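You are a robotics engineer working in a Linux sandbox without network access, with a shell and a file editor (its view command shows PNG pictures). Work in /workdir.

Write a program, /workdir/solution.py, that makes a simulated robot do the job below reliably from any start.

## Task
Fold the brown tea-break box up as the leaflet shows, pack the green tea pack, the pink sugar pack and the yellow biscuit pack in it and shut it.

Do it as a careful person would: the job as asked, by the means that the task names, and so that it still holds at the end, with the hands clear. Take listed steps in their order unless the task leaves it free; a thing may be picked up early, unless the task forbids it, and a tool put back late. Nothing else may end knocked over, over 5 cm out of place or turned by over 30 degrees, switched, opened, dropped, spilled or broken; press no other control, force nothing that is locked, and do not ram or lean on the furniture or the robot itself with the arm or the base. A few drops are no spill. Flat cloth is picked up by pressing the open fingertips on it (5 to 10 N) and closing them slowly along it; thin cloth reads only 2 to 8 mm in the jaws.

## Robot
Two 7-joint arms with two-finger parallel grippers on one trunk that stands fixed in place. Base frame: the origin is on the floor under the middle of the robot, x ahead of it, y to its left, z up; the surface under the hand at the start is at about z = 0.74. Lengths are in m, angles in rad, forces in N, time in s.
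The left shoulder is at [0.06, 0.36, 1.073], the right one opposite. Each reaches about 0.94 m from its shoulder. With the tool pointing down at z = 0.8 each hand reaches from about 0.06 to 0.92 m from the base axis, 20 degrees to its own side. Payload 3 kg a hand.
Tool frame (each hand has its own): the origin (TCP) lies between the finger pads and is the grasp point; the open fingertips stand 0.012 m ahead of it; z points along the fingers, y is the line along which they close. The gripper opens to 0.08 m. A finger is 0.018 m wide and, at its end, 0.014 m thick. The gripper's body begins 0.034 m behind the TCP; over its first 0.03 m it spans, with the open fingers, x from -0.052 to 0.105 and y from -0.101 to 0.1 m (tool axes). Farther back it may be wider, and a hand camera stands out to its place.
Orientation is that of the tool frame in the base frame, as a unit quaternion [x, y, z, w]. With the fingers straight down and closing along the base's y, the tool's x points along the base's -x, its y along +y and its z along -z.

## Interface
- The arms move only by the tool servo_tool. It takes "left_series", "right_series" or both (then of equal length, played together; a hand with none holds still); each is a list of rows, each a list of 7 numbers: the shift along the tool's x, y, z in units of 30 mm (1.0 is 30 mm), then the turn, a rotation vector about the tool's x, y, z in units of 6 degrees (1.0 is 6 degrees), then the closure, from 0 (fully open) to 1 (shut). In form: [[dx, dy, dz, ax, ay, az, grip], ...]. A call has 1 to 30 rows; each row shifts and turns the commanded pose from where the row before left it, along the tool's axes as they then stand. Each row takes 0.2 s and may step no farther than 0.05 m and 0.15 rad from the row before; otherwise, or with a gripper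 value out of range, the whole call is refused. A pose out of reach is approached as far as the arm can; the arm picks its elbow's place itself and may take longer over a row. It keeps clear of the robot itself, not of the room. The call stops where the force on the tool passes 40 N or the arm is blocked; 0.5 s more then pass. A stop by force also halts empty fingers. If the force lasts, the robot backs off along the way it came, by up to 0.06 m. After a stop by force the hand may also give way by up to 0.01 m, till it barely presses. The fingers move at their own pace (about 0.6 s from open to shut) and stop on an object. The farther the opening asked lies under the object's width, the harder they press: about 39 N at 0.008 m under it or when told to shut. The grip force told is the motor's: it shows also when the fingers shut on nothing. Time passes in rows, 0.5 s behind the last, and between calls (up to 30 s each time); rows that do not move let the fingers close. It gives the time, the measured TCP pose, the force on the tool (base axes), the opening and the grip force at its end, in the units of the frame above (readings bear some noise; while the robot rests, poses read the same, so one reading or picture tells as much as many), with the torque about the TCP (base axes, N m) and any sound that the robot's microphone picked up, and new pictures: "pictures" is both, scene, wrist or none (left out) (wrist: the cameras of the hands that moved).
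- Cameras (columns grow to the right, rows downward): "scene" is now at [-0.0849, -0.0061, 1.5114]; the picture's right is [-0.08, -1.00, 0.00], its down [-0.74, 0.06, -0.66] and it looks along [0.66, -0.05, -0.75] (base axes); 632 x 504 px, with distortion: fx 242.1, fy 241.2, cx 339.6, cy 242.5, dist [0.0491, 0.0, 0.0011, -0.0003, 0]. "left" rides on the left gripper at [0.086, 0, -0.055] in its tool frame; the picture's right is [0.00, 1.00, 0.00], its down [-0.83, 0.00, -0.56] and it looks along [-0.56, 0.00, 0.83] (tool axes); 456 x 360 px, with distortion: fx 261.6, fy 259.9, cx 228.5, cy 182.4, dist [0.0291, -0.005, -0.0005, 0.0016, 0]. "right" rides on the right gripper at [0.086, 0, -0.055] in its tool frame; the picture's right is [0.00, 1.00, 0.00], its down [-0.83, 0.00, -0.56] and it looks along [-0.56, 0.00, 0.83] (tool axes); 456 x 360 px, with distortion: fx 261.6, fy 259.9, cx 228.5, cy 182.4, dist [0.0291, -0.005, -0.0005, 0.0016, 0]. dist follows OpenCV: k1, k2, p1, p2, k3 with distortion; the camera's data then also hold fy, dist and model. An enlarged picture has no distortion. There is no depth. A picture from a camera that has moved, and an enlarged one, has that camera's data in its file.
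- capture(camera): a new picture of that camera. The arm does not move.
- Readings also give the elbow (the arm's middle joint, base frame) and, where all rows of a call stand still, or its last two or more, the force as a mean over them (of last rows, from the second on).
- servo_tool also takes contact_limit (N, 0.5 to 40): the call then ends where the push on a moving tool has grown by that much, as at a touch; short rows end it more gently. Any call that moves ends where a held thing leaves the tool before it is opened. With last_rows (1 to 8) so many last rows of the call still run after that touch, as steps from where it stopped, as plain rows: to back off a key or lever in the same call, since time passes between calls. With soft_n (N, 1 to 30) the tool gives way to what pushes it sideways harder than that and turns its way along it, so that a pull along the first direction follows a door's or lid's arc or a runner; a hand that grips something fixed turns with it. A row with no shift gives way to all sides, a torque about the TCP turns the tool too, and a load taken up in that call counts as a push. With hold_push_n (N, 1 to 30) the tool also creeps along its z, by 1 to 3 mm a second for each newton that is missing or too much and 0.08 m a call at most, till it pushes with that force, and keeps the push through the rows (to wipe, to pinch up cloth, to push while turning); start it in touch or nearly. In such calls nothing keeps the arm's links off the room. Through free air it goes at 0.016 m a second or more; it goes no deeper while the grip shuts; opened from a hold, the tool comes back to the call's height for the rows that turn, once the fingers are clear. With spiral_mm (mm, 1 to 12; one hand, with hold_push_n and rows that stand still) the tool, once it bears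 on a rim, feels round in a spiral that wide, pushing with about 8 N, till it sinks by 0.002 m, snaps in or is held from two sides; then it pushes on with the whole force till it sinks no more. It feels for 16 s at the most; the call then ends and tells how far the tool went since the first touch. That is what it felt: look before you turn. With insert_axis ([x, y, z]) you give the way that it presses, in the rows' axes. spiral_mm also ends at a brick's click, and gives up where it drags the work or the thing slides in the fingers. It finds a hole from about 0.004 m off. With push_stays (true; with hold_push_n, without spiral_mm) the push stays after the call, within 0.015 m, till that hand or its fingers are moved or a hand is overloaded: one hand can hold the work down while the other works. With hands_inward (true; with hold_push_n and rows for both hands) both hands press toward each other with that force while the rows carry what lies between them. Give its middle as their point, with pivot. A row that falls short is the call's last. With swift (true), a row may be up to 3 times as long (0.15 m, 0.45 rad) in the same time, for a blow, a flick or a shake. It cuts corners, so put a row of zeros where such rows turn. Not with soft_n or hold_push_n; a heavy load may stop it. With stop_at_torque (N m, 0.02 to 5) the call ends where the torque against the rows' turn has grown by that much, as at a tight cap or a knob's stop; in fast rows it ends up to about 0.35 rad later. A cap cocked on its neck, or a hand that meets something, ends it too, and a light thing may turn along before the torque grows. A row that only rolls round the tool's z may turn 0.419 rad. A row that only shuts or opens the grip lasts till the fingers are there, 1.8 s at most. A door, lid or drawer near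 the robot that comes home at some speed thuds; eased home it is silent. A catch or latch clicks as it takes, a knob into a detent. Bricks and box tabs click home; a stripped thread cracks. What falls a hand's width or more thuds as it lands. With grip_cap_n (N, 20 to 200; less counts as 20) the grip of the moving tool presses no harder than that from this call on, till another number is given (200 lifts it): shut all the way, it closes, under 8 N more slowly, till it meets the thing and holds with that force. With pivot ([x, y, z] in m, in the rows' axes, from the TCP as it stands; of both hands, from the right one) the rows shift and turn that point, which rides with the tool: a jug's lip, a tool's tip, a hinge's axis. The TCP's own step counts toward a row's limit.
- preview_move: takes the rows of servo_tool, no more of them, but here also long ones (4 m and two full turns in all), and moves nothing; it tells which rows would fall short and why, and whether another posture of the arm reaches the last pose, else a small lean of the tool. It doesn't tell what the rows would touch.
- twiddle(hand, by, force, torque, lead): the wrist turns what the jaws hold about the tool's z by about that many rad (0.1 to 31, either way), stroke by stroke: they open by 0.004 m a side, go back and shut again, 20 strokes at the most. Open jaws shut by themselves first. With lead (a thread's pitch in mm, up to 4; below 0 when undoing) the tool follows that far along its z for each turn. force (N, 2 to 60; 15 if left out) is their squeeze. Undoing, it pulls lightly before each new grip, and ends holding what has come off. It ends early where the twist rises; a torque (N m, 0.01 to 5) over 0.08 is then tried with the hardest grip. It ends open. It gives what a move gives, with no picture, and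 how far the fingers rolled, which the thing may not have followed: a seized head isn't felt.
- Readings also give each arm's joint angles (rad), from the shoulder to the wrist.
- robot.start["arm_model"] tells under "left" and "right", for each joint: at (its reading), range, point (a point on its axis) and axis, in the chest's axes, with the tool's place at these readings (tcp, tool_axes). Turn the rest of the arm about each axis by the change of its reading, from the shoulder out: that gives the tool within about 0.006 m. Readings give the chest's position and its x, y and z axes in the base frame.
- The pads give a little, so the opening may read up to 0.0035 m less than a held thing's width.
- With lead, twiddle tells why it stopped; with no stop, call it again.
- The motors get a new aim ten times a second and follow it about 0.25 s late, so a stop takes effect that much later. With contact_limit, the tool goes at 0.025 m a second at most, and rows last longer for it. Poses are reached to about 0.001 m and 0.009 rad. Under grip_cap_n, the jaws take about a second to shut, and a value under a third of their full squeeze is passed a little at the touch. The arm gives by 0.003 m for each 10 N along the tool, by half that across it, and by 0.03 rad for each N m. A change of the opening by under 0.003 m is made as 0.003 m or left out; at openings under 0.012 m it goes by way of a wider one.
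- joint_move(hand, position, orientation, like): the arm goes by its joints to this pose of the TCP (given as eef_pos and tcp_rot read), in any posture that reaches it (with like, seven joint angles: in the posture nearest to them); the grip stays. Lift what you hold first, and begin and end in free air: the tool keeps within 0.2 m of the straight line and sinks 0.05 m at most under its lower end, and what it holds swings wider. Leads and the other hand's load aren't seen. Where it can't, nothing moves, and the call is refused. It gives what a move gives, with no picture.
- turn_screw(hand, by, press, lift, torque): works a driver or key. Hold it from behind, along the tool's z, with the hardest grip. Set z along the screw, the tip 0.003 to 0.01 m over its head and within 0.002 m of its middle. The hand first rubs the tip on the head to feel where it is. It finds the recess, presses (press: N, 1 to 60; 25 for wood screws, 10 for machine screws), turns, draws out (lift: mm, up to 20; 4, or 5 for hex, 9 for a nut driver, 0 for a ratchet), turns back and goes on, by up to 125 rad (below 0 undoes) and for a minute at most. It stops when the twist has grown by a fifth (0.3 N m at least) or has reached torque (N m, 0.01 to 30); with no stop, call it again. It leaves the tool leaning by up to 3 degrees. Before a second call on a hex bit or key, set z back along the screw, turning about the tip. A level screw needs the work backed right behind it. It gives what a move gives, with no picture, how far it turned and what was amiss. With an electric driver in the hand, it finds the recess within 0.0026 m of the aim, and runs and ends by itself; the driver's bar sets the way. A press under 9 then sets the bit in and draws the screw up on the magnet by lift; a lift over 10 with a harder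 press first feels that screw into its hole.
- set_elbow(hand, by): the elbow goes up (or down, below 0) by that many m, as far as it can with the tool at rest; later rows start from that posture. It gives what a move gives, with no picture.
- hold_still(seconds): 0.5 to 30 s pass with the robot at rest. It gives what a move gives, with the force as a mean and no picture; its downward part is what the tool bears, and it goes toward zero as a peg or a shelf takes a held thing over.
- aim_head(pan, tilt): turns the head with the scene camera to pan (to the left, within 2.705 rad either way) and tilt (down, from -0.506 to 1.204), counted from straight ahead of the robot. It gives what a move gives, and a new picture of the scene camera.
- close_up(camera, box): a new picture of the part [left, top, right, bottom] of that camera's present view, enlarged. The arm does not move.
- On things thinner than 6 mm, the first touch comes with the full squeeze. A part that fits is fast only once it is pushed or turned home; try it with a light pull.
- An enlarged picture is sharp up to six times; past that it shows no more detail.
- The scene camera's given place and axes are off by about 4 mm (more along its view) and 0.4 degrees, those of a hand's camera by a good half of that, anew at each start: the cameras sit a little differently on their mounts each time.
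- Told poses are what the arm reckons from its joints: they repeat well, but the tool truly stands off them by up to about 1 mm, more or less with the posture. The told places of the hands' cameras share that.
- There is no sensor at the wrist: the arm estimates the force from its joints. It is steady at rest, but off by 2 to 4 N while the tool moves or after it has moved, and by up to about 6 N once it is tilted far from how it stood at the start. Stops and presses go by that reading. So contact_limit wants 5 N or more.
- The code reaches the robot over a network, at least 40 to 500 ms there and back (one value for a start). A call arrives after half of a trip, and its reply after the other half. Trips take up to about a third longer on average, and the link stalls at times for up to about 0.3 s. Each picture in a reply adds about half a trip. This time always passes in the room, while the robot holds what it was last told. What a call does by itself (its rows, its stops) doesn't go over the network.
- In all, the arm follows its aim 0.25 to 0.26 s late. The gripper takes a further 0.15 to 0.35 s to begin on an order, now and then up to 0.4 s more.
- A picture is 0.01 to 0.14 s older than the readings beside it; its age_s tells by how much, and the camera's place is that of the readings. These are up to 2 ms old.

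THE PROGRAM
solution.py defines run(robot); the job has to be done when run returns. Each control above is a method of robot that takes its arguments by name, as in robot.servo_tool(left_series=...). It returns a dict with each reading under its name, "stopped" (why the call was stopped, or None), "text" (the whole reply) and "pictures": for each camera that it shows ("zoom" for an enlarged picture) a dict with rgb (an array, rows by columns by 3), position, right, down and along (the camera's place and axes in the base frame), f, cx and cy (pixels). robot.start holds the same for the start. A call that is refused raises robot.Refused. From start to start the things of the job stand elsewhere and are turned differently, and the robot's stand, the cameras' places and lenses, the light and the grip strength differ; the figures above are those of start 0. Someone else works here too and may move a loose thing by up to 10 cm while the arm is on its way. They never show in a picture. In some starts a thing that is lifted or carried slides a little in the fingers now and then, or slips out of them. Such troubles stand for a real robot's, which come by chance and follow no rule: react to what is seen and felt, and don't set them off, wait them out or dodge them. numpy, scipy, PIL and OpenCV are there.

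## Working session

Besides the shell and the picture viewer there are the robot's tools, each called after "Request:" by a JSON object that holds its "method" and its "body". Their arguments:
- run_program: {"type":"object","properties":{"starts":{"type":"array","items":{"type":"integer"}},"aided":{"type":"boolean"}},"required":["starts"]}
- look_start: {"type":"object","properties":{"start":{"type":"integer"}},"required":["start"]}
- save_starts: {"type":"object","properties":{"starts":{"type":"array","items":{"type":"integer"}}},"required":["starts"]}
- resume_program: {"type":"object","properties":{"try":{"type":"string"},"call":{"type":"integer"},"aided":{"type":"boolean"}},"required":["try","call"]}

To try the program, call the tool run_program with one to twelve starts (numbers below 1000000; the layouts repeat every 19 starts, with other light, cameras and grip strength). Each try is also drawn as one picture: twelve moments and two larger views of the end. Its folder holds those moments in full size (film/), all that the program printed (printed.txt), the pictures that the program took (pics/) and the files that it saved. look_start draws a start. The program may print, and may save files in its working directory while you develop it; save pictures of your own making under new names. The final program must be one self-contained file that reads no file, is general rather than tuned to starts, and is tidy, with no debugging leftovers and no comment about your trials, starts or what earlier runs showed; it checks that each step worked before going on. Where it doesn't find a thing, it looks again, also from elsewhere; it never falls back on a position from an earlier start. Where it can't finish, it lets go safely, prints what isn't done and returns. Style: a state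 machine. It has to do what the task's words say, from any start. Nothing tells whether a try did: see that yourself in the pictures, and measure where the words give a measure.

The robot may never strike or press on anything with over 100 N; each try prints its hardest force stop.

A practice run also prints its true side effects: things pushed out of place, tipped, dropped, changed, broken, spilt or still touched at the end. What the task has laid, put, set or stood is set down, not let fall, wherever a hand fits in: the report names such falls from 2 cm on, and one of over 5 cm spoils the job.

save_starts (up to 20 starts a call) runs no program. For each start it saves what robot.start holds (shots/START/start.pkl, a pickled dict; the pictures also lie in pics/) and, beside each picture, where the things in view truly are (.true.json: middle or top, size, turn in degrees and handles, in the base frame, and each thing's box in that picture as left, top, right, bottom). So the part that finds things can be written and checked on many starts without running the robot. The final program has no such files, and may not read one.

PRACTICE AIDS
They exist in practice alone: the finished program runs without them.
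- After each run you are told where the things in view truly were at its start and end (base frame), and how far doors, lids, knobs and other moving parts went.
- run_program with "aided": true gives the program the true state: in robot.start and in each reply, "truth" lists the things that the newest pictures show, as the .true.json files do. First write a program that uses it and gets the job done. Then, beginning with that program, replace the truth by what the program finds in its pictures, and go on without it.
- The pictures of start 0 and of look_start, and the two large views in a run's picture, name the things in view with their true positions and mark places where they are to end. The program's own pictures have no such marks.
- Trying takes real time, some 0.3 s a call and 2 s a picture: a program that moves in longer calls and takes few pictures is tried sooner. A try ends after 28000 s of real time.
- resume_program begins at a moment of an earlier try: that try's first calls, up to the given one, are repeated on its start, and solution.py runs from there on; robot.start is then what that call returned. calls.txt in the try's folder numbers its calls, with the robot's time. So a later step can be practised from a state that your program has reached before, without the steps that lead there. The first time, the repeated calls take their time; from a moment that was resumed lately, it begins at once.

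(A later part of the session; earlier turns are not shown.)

```bash
cd /workdir; cat > lib.py <<'EOF'
import numpy as np, time, pickle, cv2
from scipy.spatial.transform import Rotation as Rot, Slerp
from PIL import Image
np.set_printoptions(precision=1, suppress=True, linewidth=200)
HANDS=('left','right')
def unit(v):
    v=np.asarray(v,float); return v/np.linalg.norm(v)
def frame(z, x):
    """tool rotation with fingers along z and camera side (tool x) toward x"""
    z=unit(z); x=np.asarray(x,float); x=unit(x-z*(x@z))
    return np.column_stack([x,np.cross(z,x),z])
def rot(axis,deg):
    return Rot.from_rotvec(unit(axis)*np.radians(deg)).as_matrix()
DOWN=frame([0,0,-1],[-1,0,0])
def T(name, r):
    for t in r.get('truth', []):
        if t['name'].endswith(name): return t
class Rob:
    def __init__(s, robot):
        s.robot=robot; s.r=robot.start; s.last=robot.start
        s.grip={h: float(np.clip(1-s.r[h+'_finger_gap']/0.08,0,1)) for h in HANDS}
        for h in HANDS:
            if s.r[h+'_grip_force']>5: s.grip[h]=1.0
        s.n=0
    def pos(s,h): return np.array(s.r[h+'_eef_pos'],float)
    def rot(s,h): return Rot.from_quat(s.r[h+'_tcp_rot']).as_matrix()
    def force(s,h): return np.array(s.r[h+'_wrist_force'],float)
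    def call(s,name,**k):
        r=getattr(s.robot,name)(**k); s.n+=1; s.last=r
        if 'left_eef_pos' in r: s.r=r
        return r
    def path(s,h,wps,v,w):
        """wps: list of (pos,rot,grip[,n]) -> dense list of poses"""
        p,R,g=s.pos(h),s.rot(h),s.grip[h]; out=[]
        for wp in wps:
            p1,R1,g1=wp[:3]
            p1=p if p1 is None else np.asarray(p1,float); R1=R if R1 is None else R1; g1=g if g1 is None else g1
            rv=Rot.from_matrix(R.T@R1).as_rotvec()
            n=max(1,int(np.ceil(np.linalg.norm(p1-p)/(v*0.2)-1e-6)),int(np.ceil(np.linalg.norm(rv)/(w*0.2)-1e-6)))
            if len(wp)>3: n=max(n,wp[3])
            for i in range(1,n+1):
                out.append((p+(p1-p)*i/n, R@Rot.from_rotvec(rv*i/n).as_matrix(), g1))
            p,R,g=p1,R1,g1
        return out
    def play(s,paths,**k):
        n=max(len(p) for p in paths.values())
        paths={h:p+[p[-1]]*(n-len(p)) for h,p in paths.items()}
        pics=k.pop('pictures',None)
        nc=int(np.ceil(n/29)); per=int(np.ceil(n/nc))
        for i in range(0,n,per):
            args={}
            for h,pa in paths.items():
                p,R=s.pos(h),s.rot(h); rows=[]
                for p1,R1,g in pa[i:i+per]:
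                    d=R.T@(p1-p); rv=Rot.from_matrix(R.T@R1).as_rotvec()
                    d*=min(1,0.0495/max(1e-9,np.linalg.norm(d))); rv*=min(1,0.148/max(1e-9,np.linalg.norm(rv)))
                    rows.append([*map(float,d/0.03),*map(float,rv/np.radians(6)),float(g)])
                    p=p+R@d; R=R@Rot.from_rotvec(rv).as_matrix(); s.grip[h]=g
                args[h+'_series']=rows
            if pics and i+per>=n: args['pictures']=pics
            r=s.call('servo_tool',**args,**k)
            if r['stopped']:
                print('  STOPPED:',r['stopped']); break
        snd=[ (kk,r[kk]) for kk in r if 'sound' in kk or 'hear' in kk]
        if snd: print('  ',snd)
        return r
    def move(s,left=None,right=None,v=0.2,w=0.65,**k):
        paths={h:s.path(h,wp,v,w) for h,wp in (('left',left),('right',right)) if wp}
        return s.play(paths,**k)
    def go(s,h,*wps,**k):
        return s.move(**{h:list(wps)},**k)
    def zoom_at(s,cam,P,half,pic=None):
        """close-up of camera on world point P covering +-half metres"""
        c=s.cam(cam); d=np.asarray(P)-c['position']; z=d@c['along']
        x,y=d@c['right']/z,d@c['down']/z; k=1+c['dist'][0]*(x*x+y*y)
        u,v=c['cx']+c['f']*x*k,c['cy']+c['fy']*y*k
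        H,W=c['rgb'].shape[:2]; hw=min(c['f']*half/z,W/2-1); hh=hw*H/W
        u=np.clip(u,hw,W-hw); v=np.clip(v,hh,H-hh)
        r=s.call('close_up',camera=cam,box=[int(u-hw),int(v-hh),int(u+hw),int(v+hh)])
        return r
    def cam(s,cam):
        if not hasattr(s,'pics'):
            s.pics={}
            try: s.pics=pickle.load(open('/workdir/cams.pkl','rb'))
            except Exception: pass
        if cam in s.robot.start.get('pictures',{}) and s.robot.start['t']==0 and not getattr(s,'saved',0):
            s.pics=dict(s.robot.start['pictures']); s.saved=1
            try: pickle.dump(s.pics,open('/workdir/cams.pkl','wb'))
            except Exception as e: print('cannot save',e)
        c=dict(s.pics[cam])
        if cam!='scene':
            R=s.rot(cam); c['position']=s.pos(cam)+R@np.array([0.086,0,-0.055])
            c['right']=R@np.array([0,1.,0]); c['down']=R@np.array([-0.8265,0,-0.563]); c['along']=R@np.array([-0.563,0,0.8265])
        return c
def angles(r):
    return {t['name'][20:]:t['now'] for t in r.get('truth',[]) if 'now' in t and 'tea-break' in t['name']}
EOF
cat > solution.py <<'EOF'
import sys; sys.path.insert(0,'/workdir')
from lib import *
def run(robot):
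    R=Rob(robot)
    R.cam('scene')
    # overhead look
    Rt=rot([0,1,0],34)@DOWN
    R.move(left=[([0.50,0.022,1.06],Rt,0)], right=[([0.55,-0.35,1.05],None,1)])
    r=R.call('capture',camera='left')
    for b in ([0,0,228,180],[228,0,456,180],[0,150,228,330],[228,150,456,330],[114,90,342,270]):
        R.call('close_up',camera='left',box=b)
    # leaflet
    R.move(left=[([0.62,0.0,0.93],rot([0,1,0],-35)@DOWN,0)])
    R.call('capture',camera='left')
    R.move(left=[([0.45,0.17,0.95],DOWN,0)])
    # gripper seen by the other one
    Rl=rot([1,0,0],-56)@rot([0,0,1],-90)@DOWN
    R.move(left=[([0.5,0.12,0.93],Rl,0)], right=[([0.5,-0.15,1.0],DOWN,0)])
    R.call('capture',camera='left')
    R.zoom_at('left',R.pos('right')+[0,0,0.0],0.05)
    R.move(right=[(None,rot([0,0,1],90)@DOWN,0.7)])
    R.call('capture',camera='left')
    R.zoom_at('left',R.pos('right')+[0,0,0.0],0.05)
    R.move(right=[(None,None,1,5)])
    R.zoom_at('left',R.pos('right')+[0,0,0.0],0.05)
    print(R.r['text'])
EOF
```

```text
(no output)
```

Request:
{"method": "run_program", "body": {"starts": [1]}}

```text
start 1: the program ran to its end; ended at 17 s after 18 calls; force stops 0; side effects: none; picture: runs/004_start1/film.png
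truly, at the start (base frame, m): brown tea-break box middle [0.456, 0.022, 0.741], turned -88.0 degrees; green tea pack middle [0.764, 0.262, 0.749], turned 165.0 degrees; brown tea-break box inside top [0.46, 0.022, 0.743], turned -88.0 degrees; pink sugar pack middle [0.527, -0.311, 0.748], turned -104.0 degrees; yellow biscuit pack middle [0.62, -0.225, 0.749], turned 92.0 degrees; brown tea-break box right lid wing middle [0.639, -0.088, 0.741], turned to 0.0 degrees (shut 90.0, open 0.0); brown tea-break box right inner wall middle [0.462, -0.182, 0.741], turned to 0.0 degrees (shut 90.0, open 0.0); brown tea-break box right back ear middle [0.549, -0.102, 0.741], turned to 0.0 degrees (shut 90.0, open 0.0); brown tea-break box left back ear middle [0.541, 0.15, 0.741], turned to 0.0 degrees (shut 90.0, open 0.0); brown tea-break box right wall top middle [0.461, -0.148, 0.741], turned to 0.0 degrees (shut 90.0, open 0.0); brown tea-break box left lid wing middle [0.633, 0.142, 0.741], turned to 0.0 degrees (shut 90.0, open 0.0); brown tea-break box left outer wall middle [0.452, 0.157, 0.741], turned to -0.0 degrees (shut 90.0, open 0.0); brown tea-break box left wall top middle [0.451, 0.191, 0.741], turned to 0.0 degrees (shut 90.0, open 0.0); brown tea-break box back wall middle [0.547, 0.024, 0.741], turned to -0.0 degrees (shut 90.0, open 0.0); brown tea-break box right outer wall middle [0.46, -0.113, 0.741], turned to -0.0 degrees (shut 90.0, open 0.0); brown tea-break box left inner wall middle [0.45, 0.226, 0.741], turned to 0.0 degrees (shut 90.0, open 0.0)
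truly, at the end (base frame, m): brown tea-break box middle [0.456, 0.022, 0.741], turned -88.0 degrees; green tea pack middle [0.764, 0.262, 0.749], turned 165.0 degrees; brown tea-break box inside top [0.46, 0.022, 0.743], turned -88.0 degrees; pink sugar pack middle [0.527, -0.311, 0.748], turned -104.0 degrees; yellow biscuit pack middle [0.62, -0.225, 0.749], turned 92.0 degrees; brown tea-break box left back ear middle [0.541, 0.15, 0.741], turned to 0.0 degrees (shut 90.0, open 0.0); brown tea-break box left outer wall middle [0.452, 0.157, 0.741], turned to -0.0 degrees (shut 90.0, open 0.0); brown tea-break box left wall top middle [0.451, 0.191, 0.741], turned to 0.0 degrees (shut 90.0, open 0.0); brown tea-break box back wall middle [0.547, 0.024, 0.741], turned to -0.0 degrees (shut 90.0, open 0.0); brown tea-break box left inner wall middle [0.45, 0.226, 0.741], turned to 0.0 degrees (shut 90.0, open 0.0); brown tea-break box left lid wing middle [0.633, 0.142, 0.741], turned to 0.0 degrees (shut 90.0, open 0.0); brown tea-break box left front ear middle [0.363, 0.145, 0.741], turned to -0.0 degrees (shut 90.0, open 0.0); brown tea-break box lid middle [0.635, 0.027, 0.741], turned to -0.0 degrees (shut 90.0, open 0.0); brown tea-break box front wall middle [0.366, 0.019, 0.741], turned to 0.0 degrees (shut 90.0, open 0.0); brown tea-break box right wall top middle [0.461, -0.148, 0.741], turned to 0.0 degrees (shut 90.0, open 0.0); brown tea-break box right inner wall middle [0.462, -0.182, 0.741], turned to 0.0 degrees (shut 90.0, open 0.0)
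truly, parts that move: brown tea-break box right lid wing turns from 90 (shut) to 0 (open) degrees: 0 at the start, 0 to 0 on the way, 0 at the end; brown tea-break box right inner wall turns from 90 (shut) to 0 (open) degrees: 0 at the start, 0 to 0 on the way, 0 at the end; brown tea-break box right back ear turns from 90 (shut) to 0 (open) degrees: 0 at the start, 0 to 0 on the way, 0 at the end; brown tea-break box left back ear turns from 90 (shut) to 0 (open) degrees: 0 at the start, 0 to 0 on the way, 0 at the end; brown tea-break box right wall top turns from 90 (shut) to 0 (open) degrees: 0 at the start, 0 to 0 on the way, 0 at the end; brown tea-break box left lid wing turns from 90 (shut) to 0 (open) degrees: 0 at the start, 0 to 0 on the way, 0 at the end; brown tea-break box left outer wall turns from 90 (shut) to 0 (open) degrees: -0 at the start, -0 to -0 on the way, -0 at the end; brown tea-break box left wall top turns from 90 (shut) to 0 (open) degrees: 0 at the start, 0 to 0 on the way, 0 at the end
t: 16.5
left_eef_pos: [0.5004, 0.1204, 0.93]
left_tcp_rot: [0.624, 0.626, -0.331, 0.331]
left_wrist_force: [-0.5, -0.8, -0.3]
left_mean force: [-0.53, -0.91, -0.16]
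left_wrist_torque: [0.02, -0.12, 0.05]
left_finger_gap: 0.0799
left_grip_force: 0.0
left_joint angles: [0.721, 0.126, -0.457, 2.447, 1.45, 0.984, -2.433]
left_elbow: [0.1692, 0.3131, 1.3771]
right_eef_pos: [0.4996, -0.1501, 1.0003]
right_tcp_rot: [0.707, -0.707, 0.0, 0.001]
right_wrist_force: [-2.2, -0.9, 1.8]
right_mean force: [-2.24, -0.98, 1.74]
right_wrist_torque: [-0.19, -0.23, -0.19]
right_finger_gap: 0.0
right_grip_force: 21.5
right_joint angles: [0.262, -0.089, 0.183, 2.367, 0.019, 0.864, -1.141]
right_elbow: [0.1069, -0.332, 1.395]
right joints allow a turn about the tool's z of: [3.142, -2.443]
chest position: [-0.0001, -0.0001, 1.0731]
chest axes: [[1.0, 0.0, 0.0], [0.0, 1.0, 0.0], [0.0, 0.0, 1.0]]
head pan, tilt: [-0.056, 0.846]
```

```bash
cd /workdir; ls runs/004_start1/pics/*.png; cat > mont.py <<'EOF'
#!/usr/bin/env python3
"""mont.py run [cols] [width] [ids...] -> /tmp/m.png"""
import sys, glob, os
from PIL import Image, ImageDraw
run=sys.argv[1]
d=sorted(glob.glob(f'/workdir/runs/{int(run):03d}_*'))[0]
cols=int(sys.argv[2]) if len(sys.argv)>2 else 3
w=int(sys.argv[3]) if len(sys.argv)>3 else 500
fs=[f for f in sorted(glob.glob(d+'/pics/*.png')) if not os.path.basename(f).startswith('000')]
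if len(sys.argv)>4:
    sel=[]
    for a in sys.argv[4:]:
        if ':' in a:
            i,j=a.split(':'); sel+=fs[int(i) if i else None:int(j) if j else None]
        else: sel.append(fs[int(a)])
    fs=sel
h=int(w*0.795); rows=(len(fs)+cols-1)//cols
W=Image.new('RGB',(cols*w,rows*h))
for i,f in enumerate(fs):
    im=Image.open(f).convert('RGB').resize((w,h),Image.LANCZOS)
    ImageDraw.Draw(im).text((3,3),os.path.basename(f)[:-4],fill=(255,255,0))
    W.paste(im,((i%cols)*w,(i//cols)*h))
W.save('/tmp/m.png'); print(len(fs),W.size)
EOF
python3 mont.py 4 3 560
```

```text
runs/004_start1/pics/000_left.png
runs/004_start1/pics/000_right.png
runs/004_start1/pics/000_scene.png
runs/004_start1/pics/002_left.png
runs/004_start1/pics/003_zoom.png
runs/004_start1/pics/004_zoom.png
runs/004_start1/pics/005_zoom.png
runs/004_start1/pics/006_zoom.png
runs/004_start1/pics/007_zoom.png
runs/004_start1/pics/010_left.png
runs/004_start1/pics/014_left.png
runs/004_start1/pics/015_zoom.png
runs/004_start1/pics/017_left.png
runs/004_start1/pics/018_zoom.png
runs/004_start1/pics/021_zoom.png
12 (1680, 1780)
```

View /tmp/m.png

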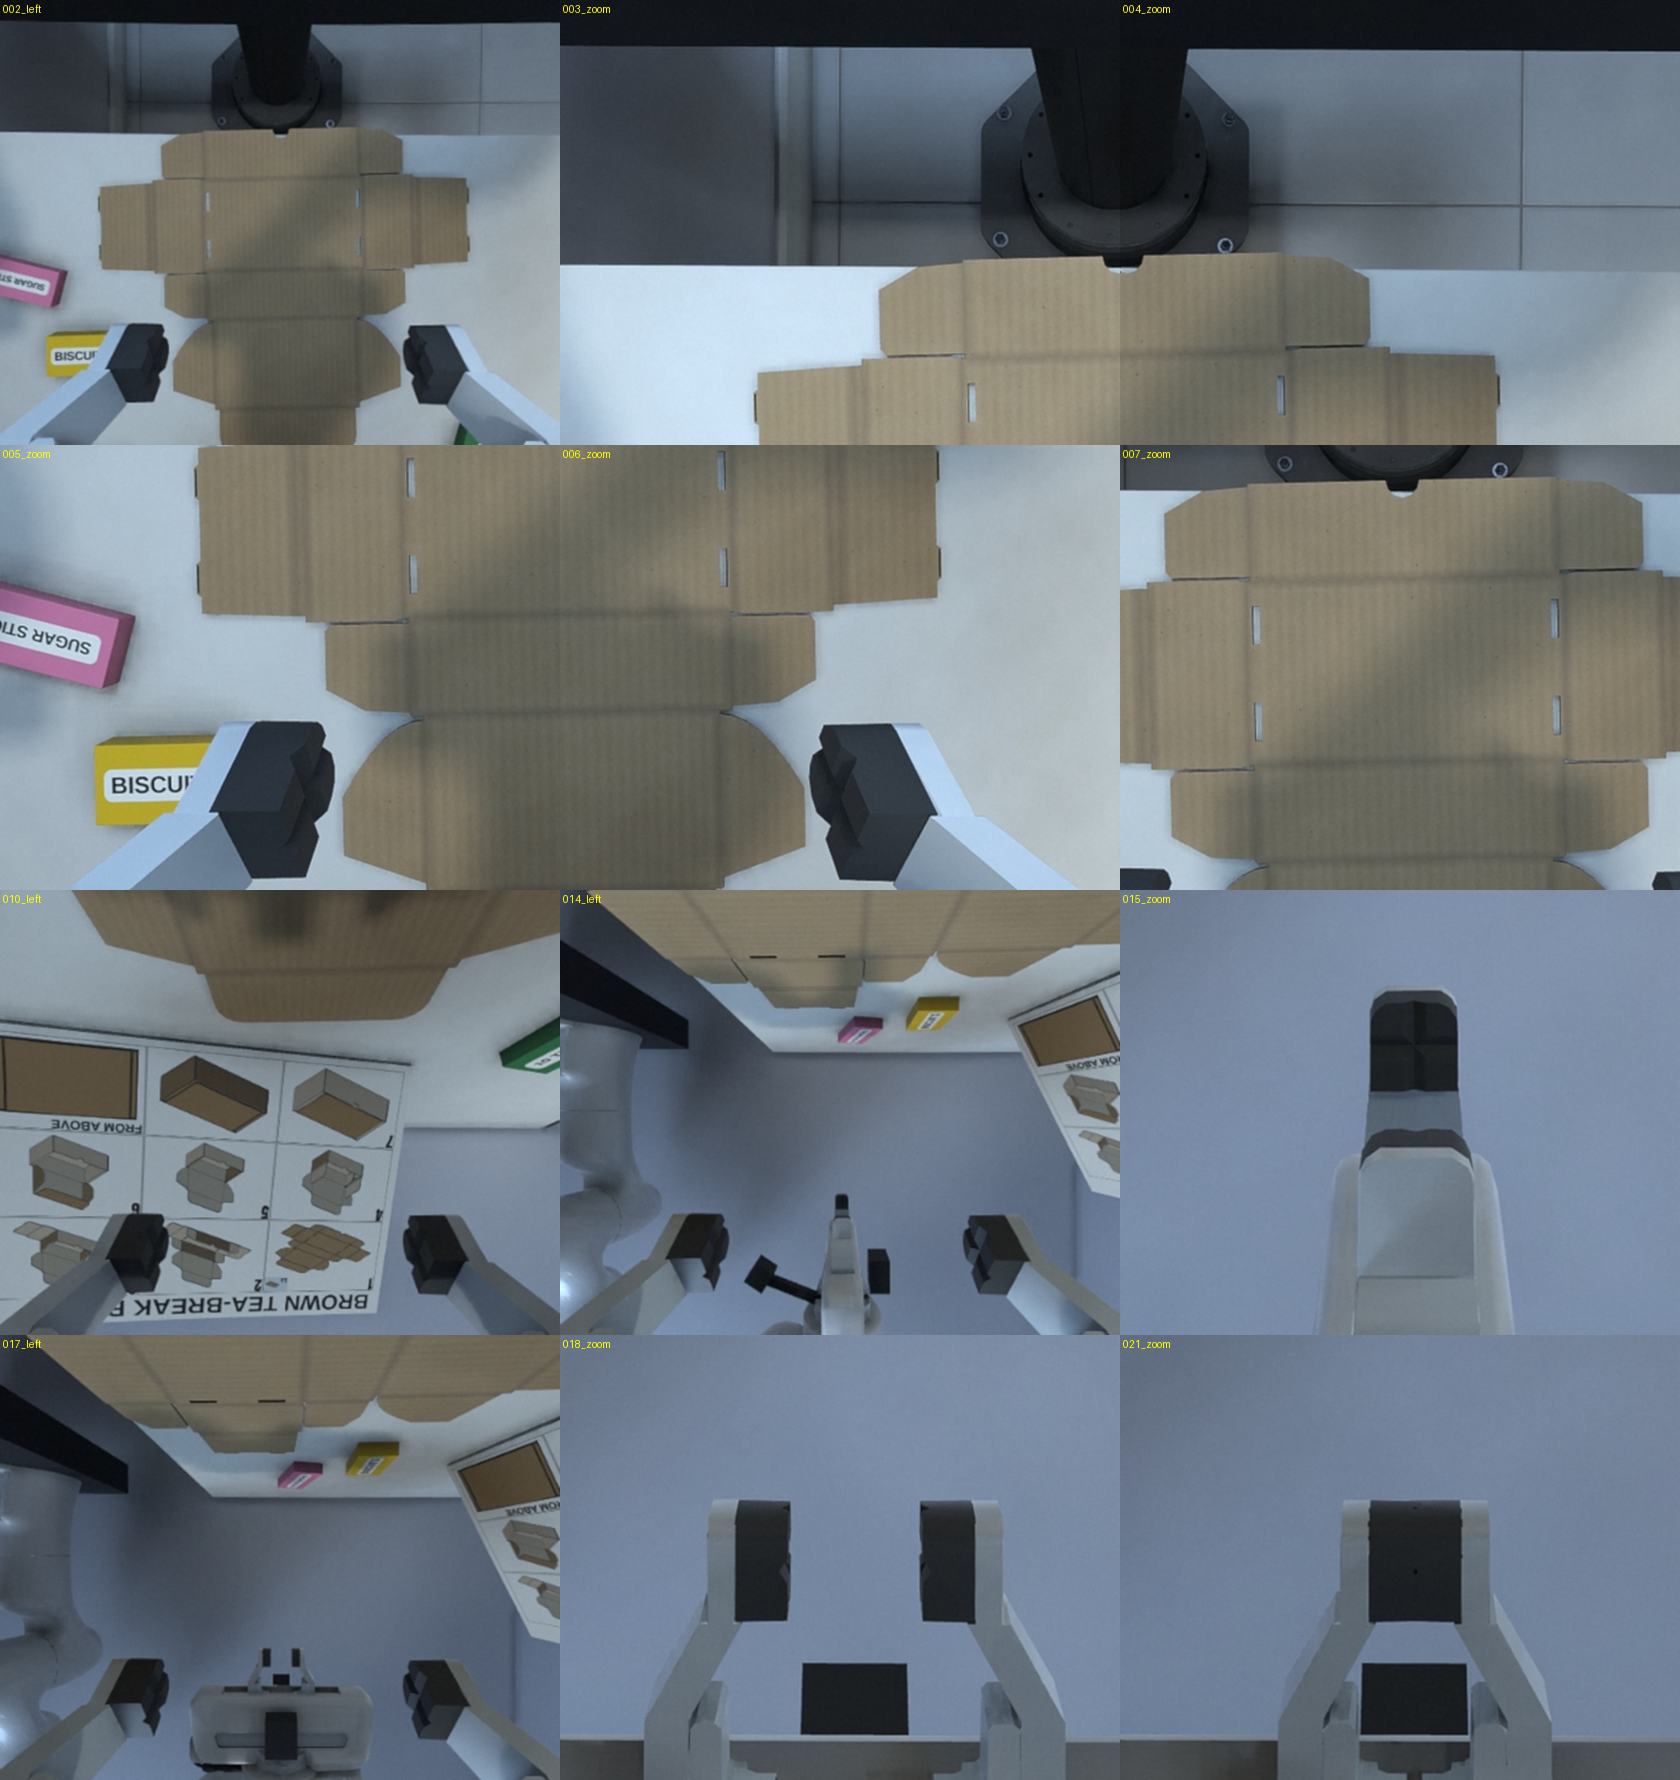

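```bash
cd /workdir; cat > viz.py <<'EOF'
import json, numpy as np, cv2
from PIL import Image
def load(f):
    c=json.load(open(f.replace('.png','.json')))
    c={k:(np.array(v) if isinstance(v,list) else v) for k,v in c.items()}
    c['rgb']=np.array(Image.open(f).convert('RGB')); return c
def project(c,P):
    d=np.asarray(P,float)-c['position']; z=d@c['along']
    x,y=d@c['right']/z,d@c['down']/z
    if 'dist' in c:
        k1,k2,p1,p2,k3=c['dist']; r2=x*x+y*y; k=1+k1*r2+k2*r2**2+k3*r2**3
        x,y=x*k+2*p1*x*y+p2*(r2+2*x*x), y*k+p1*(r2+2*y*y)+2*p2*x*y
    uv=np.stack([c['cx']+c['f']*x,c['cy']+c.get('fy',c['f'])*y],-1)
    uv[z<=0]=-1
    return uv
def plane(c,o,ex,ey,xr,yr,res):
    xs=np.arange(xr[0],xr[1],res); ys=np.arange(yr[1],yr[0],-res)
    P=np.asarray(o)+xs[None,:,None]*np.asarray(ex)+ys[:,None,None]*np.asarray(ey)
    uv=project(c,P).astype(np.float32)
    return cv2.remap(c['rgb'],uv[...,0],uv[...,1],cv2.INTER_LINEAR)
def grid(im,xr,yr,res,step):
    im=im.copy(); ov=im.copy()
    for x in np.arange(np.ceil(xr[0]/step),xr[1]/step)*step:
        u=int(round((x-xr[0])/res)); cv2.line(ov,(u,0),(u,im.shape[0]),(0,255,255),1); cv2.putText(im,f'{x*1000:.0f}',(u+2,12),0,0.4,(255,255,0),1)
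    for y in np.arange(np.ceil(yr[0]/step),yr[1]/step)*step:
        v=int(round((yr[1]-y)/res)); cv2.line(ov,(0,v),(im.shape[1],v),(0,255,255),1); cv2.putText(im,f'{y*1000:.0f}',(2,v-2),0,0.4,(255,255,0),1)
    return cv2.addWeighted(im,0.75,ov,0.25,0)
EOF
cat > /tmp/a.py <<'EOF'
import sys; sys.path.insert(0,'/workdir')
from viz import *
d='/workdir/runs/004_start1/pics/'
ya=np.radians(-88.3); ex=np.array([np.cos(ya),np.sin(ya),0]); ey=np.array([-np.sin(ya),np.cos(ya),0]); o=[0.456,0.022,0.7428]
xr=(-0.02,0.25); yr=(-0.135,0.305); res=0.0003
out=None
for f in ['002_left','003_zoom','005_zoom']:
    im=plane(load(d+f+'.png'),o,ex,ey,xr,yr,res)
    out=im if out is None else np.where((im.min(2,keepdims=True)>8),im,out)
a=grid(out,xr,yr,res,0.02)
# fingers
c=load(d+'021_zoom.png'); xr=(-0.045,0.045); yr=(-0.02,0.045); res=0.00015
b=grid(plane(c,[0.4996,-0.1501+0.009,1.0003],[1,0,0],[0,0,1],xr,yr,res),xr,yr,res,0.01)
c=load(d+'015_zoom.png')
b2=grid(plane(c,[0.4996,-0.1501-0.04,1.0003],[1,0,0],[0,0,1],xr,yr,res),xr,yr,res,0.01)
c=load(d+'014_left.png'); xr=(-0.12,0.12); yr=(-0.02,0.2); res=0.0004
b3=grid(plane(c,[0.4996,-0.1501,1.0003],[1,0,0],[0,0,1],xr,yr,res),xr,yr,res,0.02)
W=np.zeros((a.shape[0],a.shape[1]+600,3),np.uint8); W[:,:a.shape[1]]=a
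y=0
for q in (b,b2,b3):
    W[y:y+q.shape[0],a.shape[1]:a.shape[1]+600]=q[:,:600]; y+=q.shape[0]
Image.fromarray(W).save('/tmp/m.png')
EOF
python3 /tmp/a.py
```

```text
(no output)
```

View /tmp/m.png

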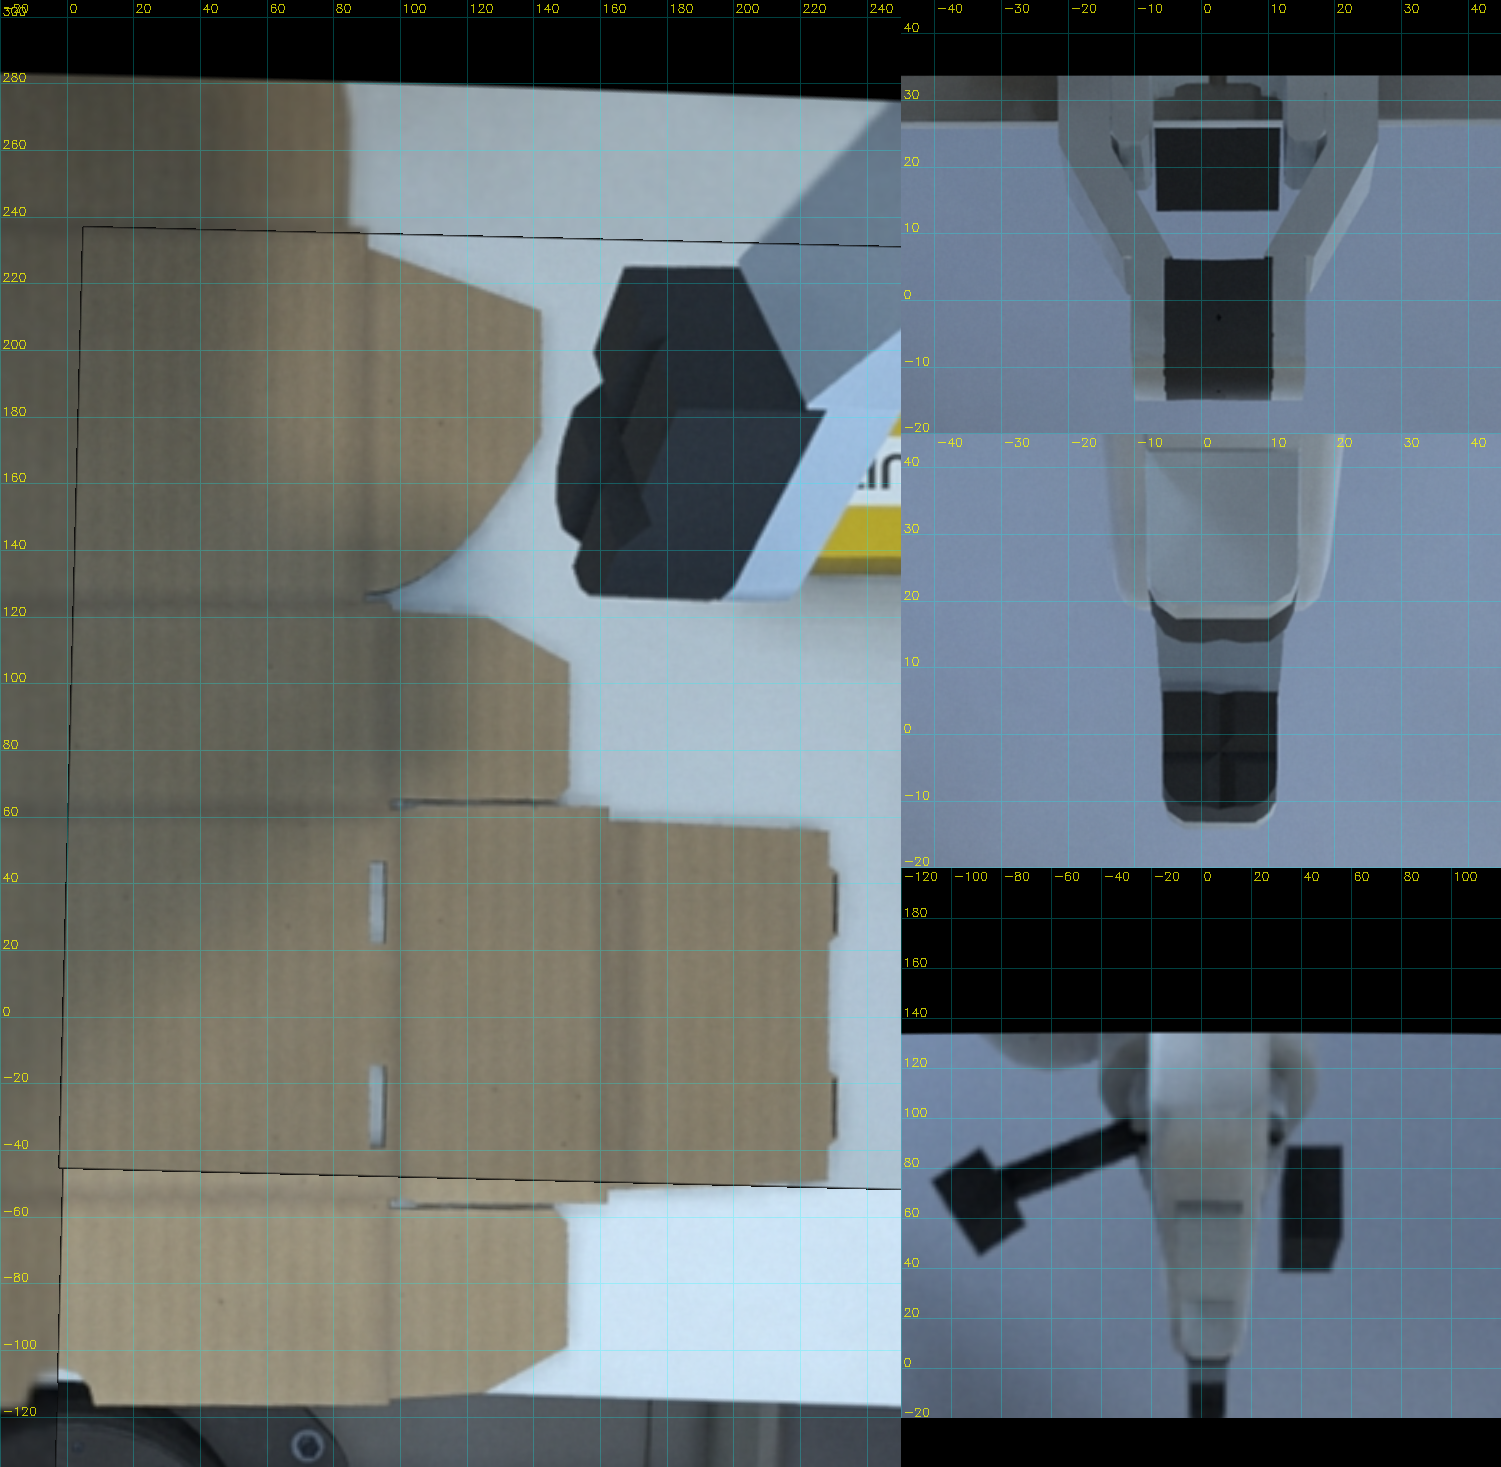

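```bash
cd /workdir; cat >> lib.py <<'EOF'
def V(*a): return np.array(a,float)
def sd(a): return np.sin(np.radians(a))
def cd(a): return np.cos(np.radians(a))
TABLE=0.74
class Box:
    """frame of the box: mm, X right, Y toward the lid, Z up from the table"""
    def __init__(s,x,y,yaw):
        s.o=V(x,y,TABLE); s.yaw=yaw; s.R=rot([0,0,1],yaw)
    def p(s,*a):
        return s.o+s.R@(np.array(a,float).reshape(3)/1000)
    def inv(s,P): return s.R.T@(np.asarray(P)-s.o)*1000
    def tool(s,tip,z,x,g=None,off=(0,0,12),n=None):
        """waypoint which puts tool point off (mm) at tip"""
        R=s.R@frame(z,x); w=(s.p(tip)-R@np.array(off)/1000,R,g)
        return w if n is None else w+(n,)
def truebox(r):
    b=T('tea-break box',r)
    if b is None: return None
    return Box(b['centre'][0],b['centre'][1],b['yaw'])
SH={'left':'l','right':'r','front':'F','back':'B','ear':'e','outer':'O','inner':'I','wall':'','top':'T','lid':'L','wing':'w','tuck':'Tuck','flap':''}
def short(n): return ''.join(SH.get(w,w) for w in n.split())
def report(R,B,tag='',half=0.26,at=(0,60,30),pic=True):
    r=R.zoom_at('scene',B.p(at),half) if pic else R.last
    b=T('tea-break box',r)
    a=angles(r)
    print(f'[{R.n}] {tag}:',' '.join(f'{short(k)}={a[k]:.0f}' for k in sorted(a,key=short)), '| box',(B.inv(b['centre']),round(b['yaw']-B.yaw),b['tilt']) if b else None)
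    hands(R,B)
def hands(R,B):
    print('      ',*[f"{h[0]} tip {B.inv(R.pos(h)+R.rot(h)[:,2]*0.012)} F {B.R.T@R.force(h)} gap {R.r[h+'_finger_gap']*1000:.1f}" for h in HANDS])
EOF
cat > solution.py <<'EOF'
import sys; sys.path.insert(0,'/workdir')
from lib import *
def run(robot):
    R=Rob(robot); R.cam('scene')
    B=Box(0.456,0.022,-88.3)
    zl,xl=V(0.3,0,-1),V(0,-1,0)
    zr,xr=V(0,0,-1),V(0,-1,0)
    R.move(left=[B.tool((-60,0,60),zl,xl,1),B.tool((-60,0,15),zl,xl,1)], right=[B.tool((255,0,60),zr,xr,1),B.tool((255,0,8),zr,xr,1)])
    hands(R,B)
    r=R.go('right',B.tool((255,0,-4),zr,xr,1),v=0.01,contact_limit=5); hands(R,B); print(r['text'][:300])
    R.go('right',(None,None,1,3)); hands(R,B)
    R.go('right',(None,None,1,3)); hands(R,B)
    zt=B.inv(R.pos('right'))[2]-12
    r=R.call('servo_tool',left_series=[[0,0,0,0,0,0,1]]*8,hold_push_n=8,push_stays=True); hands(R,B); print(r['text'][:100], [k for k in r if k not in robot.start])
    R.go('right',B.tool((255,0,zt+1),zr,xr,1)); hands(R,B)
    for x in (248,246,244):
        R.go('right',B.tool((x,0,zt+1),zr,xr,1),v=0.01); hands(R,B)
    report(R,B,'pushed')
    R.go('right',B.tool((242,0,zt+6),zr,xr,1),v=0.01); report(R,B,'lift 5')
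    R.go('right',B.tool((238,0,zt+20),zr,xr,1),v=0.02); report(R,B,'lift 20')
    R.go('right',B.tool((225,0,zt+35),zr,xr,1),v=0.02); report(R,B,'lift 35')
EOF
```

```text
(no output)
```

Request:
{"method": "run_program", "body": {"starts": [1], "aided": true}}

```text
start 1: the program ran to its end; ended at 18 s after 16 calls; force stops 0; side effects: tea mailer is still touched; tea mailer right inner is still touched; picture: runs/005_start1/film.png
truly, at the start (base frame, m): brown tea-break box middle [0.456, 0.022, 0.741], turned -88.0 degrees; green tea pack middle [0.764, 0.262, 0.749], turned 165.0 degrees; brown tea-break box inside top [0.46, 0.022, 0.743], turned -88.0 degrees; pink sugar pack middle [0.527, -0.311, 0.748], turned -104.0 degrees; yellow biscuit pack middle [0.62, -0.225, 0.749], turned 92.0 degrees; brown tea-break box right lid wing middle [0.639, -0.088, 0.741], turned to 0.0 degrees (shut 90.0, open 0.0); brown tea-break box right inner wall middle [0.462, -0.182, 0.741], turned to 0.0 degrees (shut 90.0, open 0.0); brown tea-break box right back ear middle [0.549, -0.102, 0.741], turned to 0.0 degrees (shut 90.0, open 0.0); brown tea-break box left back ear middle [0.541, 0.15, 0.741], turned to 0.0 degrees (shut 90.0, open 0.0); brown tea-break box right wall top middle [0.461, -0.148, 0.741], turned to 0.0 degrees (shut 90.0, open 0.0); brown tea-break box left lid wing middle [0.633, 0.142, 0.741], turned to 0.0 degrees (shut 90.0, open 0.0); brown tea-break box left outer wall middle [0.452, 0.157, 0.741], turned to -0.0 degrees (shut 90.0, open 0.0); brown tea-break box left wall top middle [0.451, 0.191, 0.741], turned to 0.0 degrees (shut 90.0, open 0.0); brown tea-break box back wall middle [0.547, 0.024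, 0.741], turned to -0.0 degrees (shut 90.0, open 0.0); brown tea-break box right outer wall middle [0.46, -0.113, 0.741], turned to -0.0 degrees (shut 90.0, open 0.0); brown tea-break box left inner wall middle [0.45, 0.226, 0.741], turned to 0.0 degrees (shut 90.0, open 0.0)
truly, at the end (base frame, m): brown tea-break box middle [0.458, 0.037, 0.741], turned -89.0 degrees; green tea pack middle [0.764, 0.262, 0.749], turned 165.0 degrees; brown tea-break box inside top [0.462, 0.037, 0.743], turned -89.0 degrees; pink sugar pack middle [0.527, -0.311, 0.748], turned -104.0 degrees; yellow biscuit pack middle [0.62, -0.225, 0.749], turned 92.0 degrees; brown tea-break box right inner wall middle [0.461, -0.163, 0.761], turned to 13.1 degrees (shut 90.0, open 0.0); brown tea-break box right wall top middle [0.461, -0.133, 0.745], turned to 13.2 degrees (shut 90.0, open 0.0); brown tea-break box left outer wall middle [0.455, 0.172, 0.742], turned to 0.0 degrees (shut 90.0, open 0.0); brown tea-break box front wall middle [0.367, 0.035, 0.742], turned to 0.1 degrees (shut 90.0, open 0.0); brown tea-break box back wall middle [0.548, 0.039, 0.742], turned to 0.0 degrees (shut 90.0, open 0.0); brown tea-break box right outer wall middle [0.46, -0.098, 0.743], turned to 2.6 degrees (shut 90.0, open 0.0); brown tea-break box left front ear middle [0.366, 0.161, 0.742], turned to 0.1 degrees (shut 90.0, open 0.0); brown tea-break box left back ear middle [0.544, 0.165, 0.742], turned to 0.1 degrees (shut 90.0, open 0.0); brown tea-break box left wall top middle [0.454, 0.207, 0.742], turned to 0.0 degrees (shut 90.0, open 0.0); brown tea-break box right back ear middle [0.549, -0.088, 0.742], turned to 0.0 degrees (shut 90.0, open 0.0); brown tea-break box right front ear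 middle [0.371, -0.091, 0.742], turned to 0.0 degrees (shut 90.0, open 0.0)
truly, parts that move: brown tea-break box right lid wing turns from 90 (shut) to 0 (open) degrees: 0 at the start, 0 to 0 on the way, 0 at the end; brown tea-break box right inner wall turns from 90 (shut) to 0 (open) degrees: 0 at the start, 0 to 13.1 on the way, 13.1 at the end; brown tea-break box right back ear turns from 90 (shut) to 0 (open) degrees: 0 at the start, 0 to 0 on the way, 0 at the end; brown tea-break box left back ear turns from 90 (shut) to 0 (open) degrees: 0 at the start, 0 to 0.1 on the way, 0.1 at the end; brown tea-break box right wall top turns from 90 (shut) to 0 (open) degrees: 0 at the start, 0 to 13.2 on the way, 13.2 at the end; brown tea-break box left lid wing turns from 90 (shut) to 0 (open) degrees: 0 at the start, 0 to 0 on the way, 0 at the end; brown tea-break box left outer wall turns from 90 (shut) to 0 (open) degrees: -0 at the start, -0 to -0 on the way, 0 at the end; brown tea-break box left wall top turns from 90 (shut) to 0 (open) degrees: 0 at the start, 0 to 0 on the way, 0 at the end
TOPPED: stopped in row 6 (right hand): the force on the tool changed by as much as was asked; the commanded pose now lies on the row's line, as far along as the tool got
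       l tip [-59.9  -0.2  15.1] F [ 0.  -2.4  0.9] gap 0.0 r tip [255.    0.4   0.2] F [ 1.  -1.4 -0.1] gap 0.0
t: 4.2
left_eef_pos: [0.4539, 0.0853, 0.7666]
left_tcp_rot: [-0.014, 0.989, -0.146, 0.004]
left_wrist_force: [-2.4, -0.1, 0.9]
left_wrist_torque: [-0.03, -0.28, 0.2]
left_finger_gap: 0.0
left_grip_force: 21.6
left_joint angles: [0.223, 0.489, 0.408, 2.461, 0.728, 0.077, -0.119]
left_elbow: [0.2619, 
       l tip [-60.   -0.2  15.1] F [-0.2 -2.4  0.9] gap 0.0 r tip [254.9   0.4   0.2] F [ 0.6 -1.3  0. ] gap 0.0
       l tip [-60.1  -0.1  15. ] F [-0.2 -2.2  0.8] gap 0.0 r tip [254.9   0.4   0.2] F [ 0.7 -1.4  0. ] gap 0.0
       l tip [-57.   -0.5   6.4] F [-0.8 -3.2  5.9] gap 0.0 r tip [254.9   0.4   0.3] F [ 0.5 -1.5  0.3] gap 0.0
t: 8.8
left_eef_pos: [0.4537, 0.0824, 0.7579]
left_tcp_rot: [-0.014, 0.989, -0.145, 0.004]
left_wris ['left_mean force', 'left_still pressing with', 'right_mean force', "left joints allow a turn about the tool's z of"]
       l tip [-56.8  -0.4   6.3] F [-1.7 -3.   6.5] gap 0.0 r tip [255.   -0.8   1.7] F [-0.3 -1.3 -0.5] gap 0.0
       l tip [-56.8  -0.4   6.1] F [-1.5 -3.9  8.3] gap 0.0 r tip [248.4   0.7   0.8] F [ 0.4 -0.7  1.1] gap 0.0
       l tip [-57.2  -0.3   6.1] F [-2.6 -3.7  8.3] gap 0.0 r tip [247.4  -0.4   0.7] F [ 4.6 -0.   1.1] gap 0.0
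       l tip [-58.2   0.4   6.4] F [-2.4 -2.3  3. ] gap 0.0 r tip [244.6   0.    1.3] F [ 5.2 -1.   0. ] gap 0.0
[10] pushed: B=0 F=0 lBe=0 lFe=0 lI=-0 lO=0 lT=-0 rBe=0 rI=0 rO=0 rT=0 | box (array([-3. ,  1.1,  1. ]), -1, 0)
       l tip [-58.2   0.4   6.4] F [-2.4 -2.3  3. ] gap 0.0 r tip [244.6   0.    1.3] F [ 5.2 -1.   0. ] gap 0.0
[12] lift 5: B=0 F=0 lBe=0 lFe=0 lI=-0 lO=0 lT=-0 rBe=0 rI=1 rO=1 rT=1 | box (array([-4. ,  1.1,  1. ]), -1, 0)
       l tip [-57.8   0.7   6.3] F [-4.7 -3.9  6.1] gap 0.0 r tip [242.4  -0.1   6.6] F [ 7.7 -2.2  0.9] gap 0.0
[14] lift 20: B=0 F=0 lBe=0 lFe=0 lI=-0 lO=0 lT=-0 rBe=0 rI=6 rO=3 rT=6 | box (array([-7. ,  1.2,  1. ]), -1, 0)
       l tip [-57.5   0.4   6.1] F [-4.  -4.3  6.8] gap 0.0 r tip [237.8   0.3  19.9] F [ 7.2 -1.6  1. ] gap 0.0
[16] lift 35: B=0 F=0 lBe=0 lFe=0 lO=0 lT=0 rBe=0 rFe=0 rI=13 rO=3 rT=13 | box (array([-14.9,   2.4,   1. ]), -1, 0)
       l tip [-57.    0.5   6.1] F [-2.6 -4.   7. ] gap 0.0 r tip [224.3  -0.6  36. ] F [ 6.2 -2.3  1.5] gap 0.0
```

```bash
cd /workdir; python3 mont.py 5 2 600
```

```text
4 (1200, 954)
```

View /tmp/m.png

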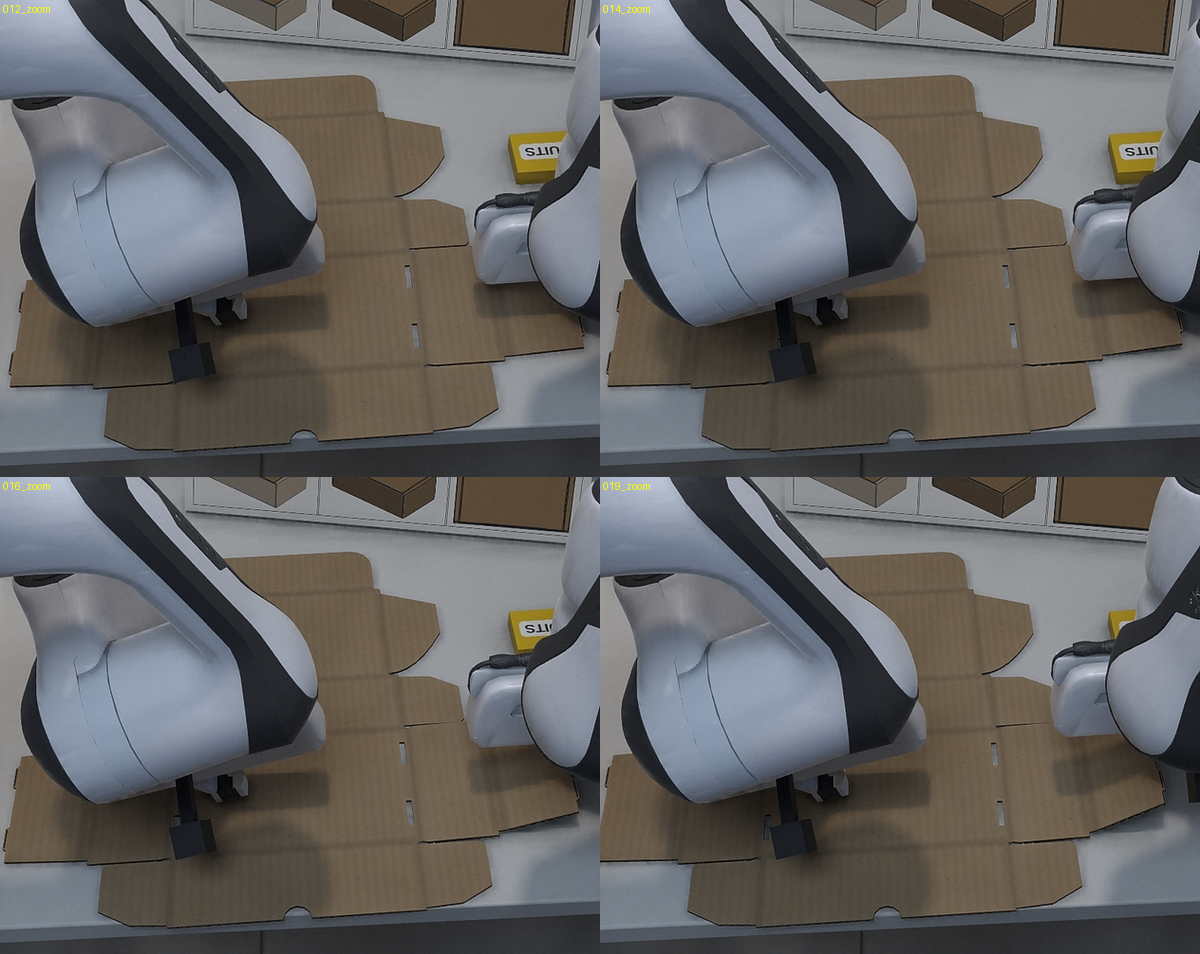

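```bash
cd /workdir; python3 - <<'EOF'
s=open('lib.py').read()
s=s.replace("""        s.n=0
""","""        s.n=0; s.cmd={}
        s.sync()
    def sync(s,*hands):
        for h in hands or HANDS: s.cmd[h]=(s.pos(h),s.rot(h))
    def press(s,h,n,rows=6,**k):
        r=s.call('servo_tool',**{h+'_series':[[0,0,0,0,0,0,s.grip[h]]]*rows},hold_push_n=n,push_stays=True,**k); s.sync(h); return r
""")
s=s.replace("p,R,g=s.pos(h),s.rot(h),s.grip[h]; out=[]","(p,R),g=s.cmd[h],s.grip[h]; out=[]")
s=s.replace("p,R=s.pos(h),s.rot(h); rows=[]","p,R=s.cmd[h]; rows=[]")
s=s.replace("                args[h+'_series']=rows\n","                args[h+'_series']=rows; s.cmd[h]=(p,R)\n")
s=s.replace("print('  STOPPED:',r['stopped']); break","print('  STOPPED:',r['stopped'][:150]); s.sync(*paths); break")
open('lib.py','w').write(s)
EOF
cat > solution.py <<'EOF'
import sys; sys.path.insert(0,'/workdir')
from lib import *
def run(robot):
    R=Rob(robot); R.cam('scene')
    B=Box(0.456,0.022,-88.3)
    zl,xl=V(0.36,0,-1),V(-1,0,0)
    zr,xr=V(-0.36,0,-1),V(1,0,0)
    def F(y,z,n=None): return B.tool((45,y,z),zr,xr,1,n=n)
    R.move(left=[B.tool((-70,40,60),zl,xl,1),B.tool((-70,40,10),zl,xl,1)], right=[F(-142,60),F(-142,10)])
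    R.press('left',12); hands(R,B)
    R.go('right',F(-142,2),v=0.02); hands(R,B)
    def arc(a,r=50):
        # corner of finger touching the outer face at radius r
        return F(-59-r*cd(a)-1.5*sd(a)-14, 1.5+r*sd(a)-1.5*cd(a)+2)
    R.go('right',F(-133,2),F(-131,12),F(-127,22),F(-120,30),arc(45),v=0.02)
    report(R,B,'45')
    for a in (60,90,120,150,170):
        R.go('right',*[arc(b) for b in range(45,a+1,5)],v=0.05)
        report(R,B,f'{a}',half=0.2,at=(0,-30,30))
        R.go('right',*[arc(b) for b in range(a,19,-10)],v=0.1)
        report(R,B,f'released',half=0.2,at=(0,-30,30))
        R.go('right',*[arc(b) for b in range(20,45,10)],v=0.1)
    R.call('hold_still',seconds=10)
    report(R,B,f'later',half=0.2,at=(0,-30,30))
EOF
```

```text
(no output)
```

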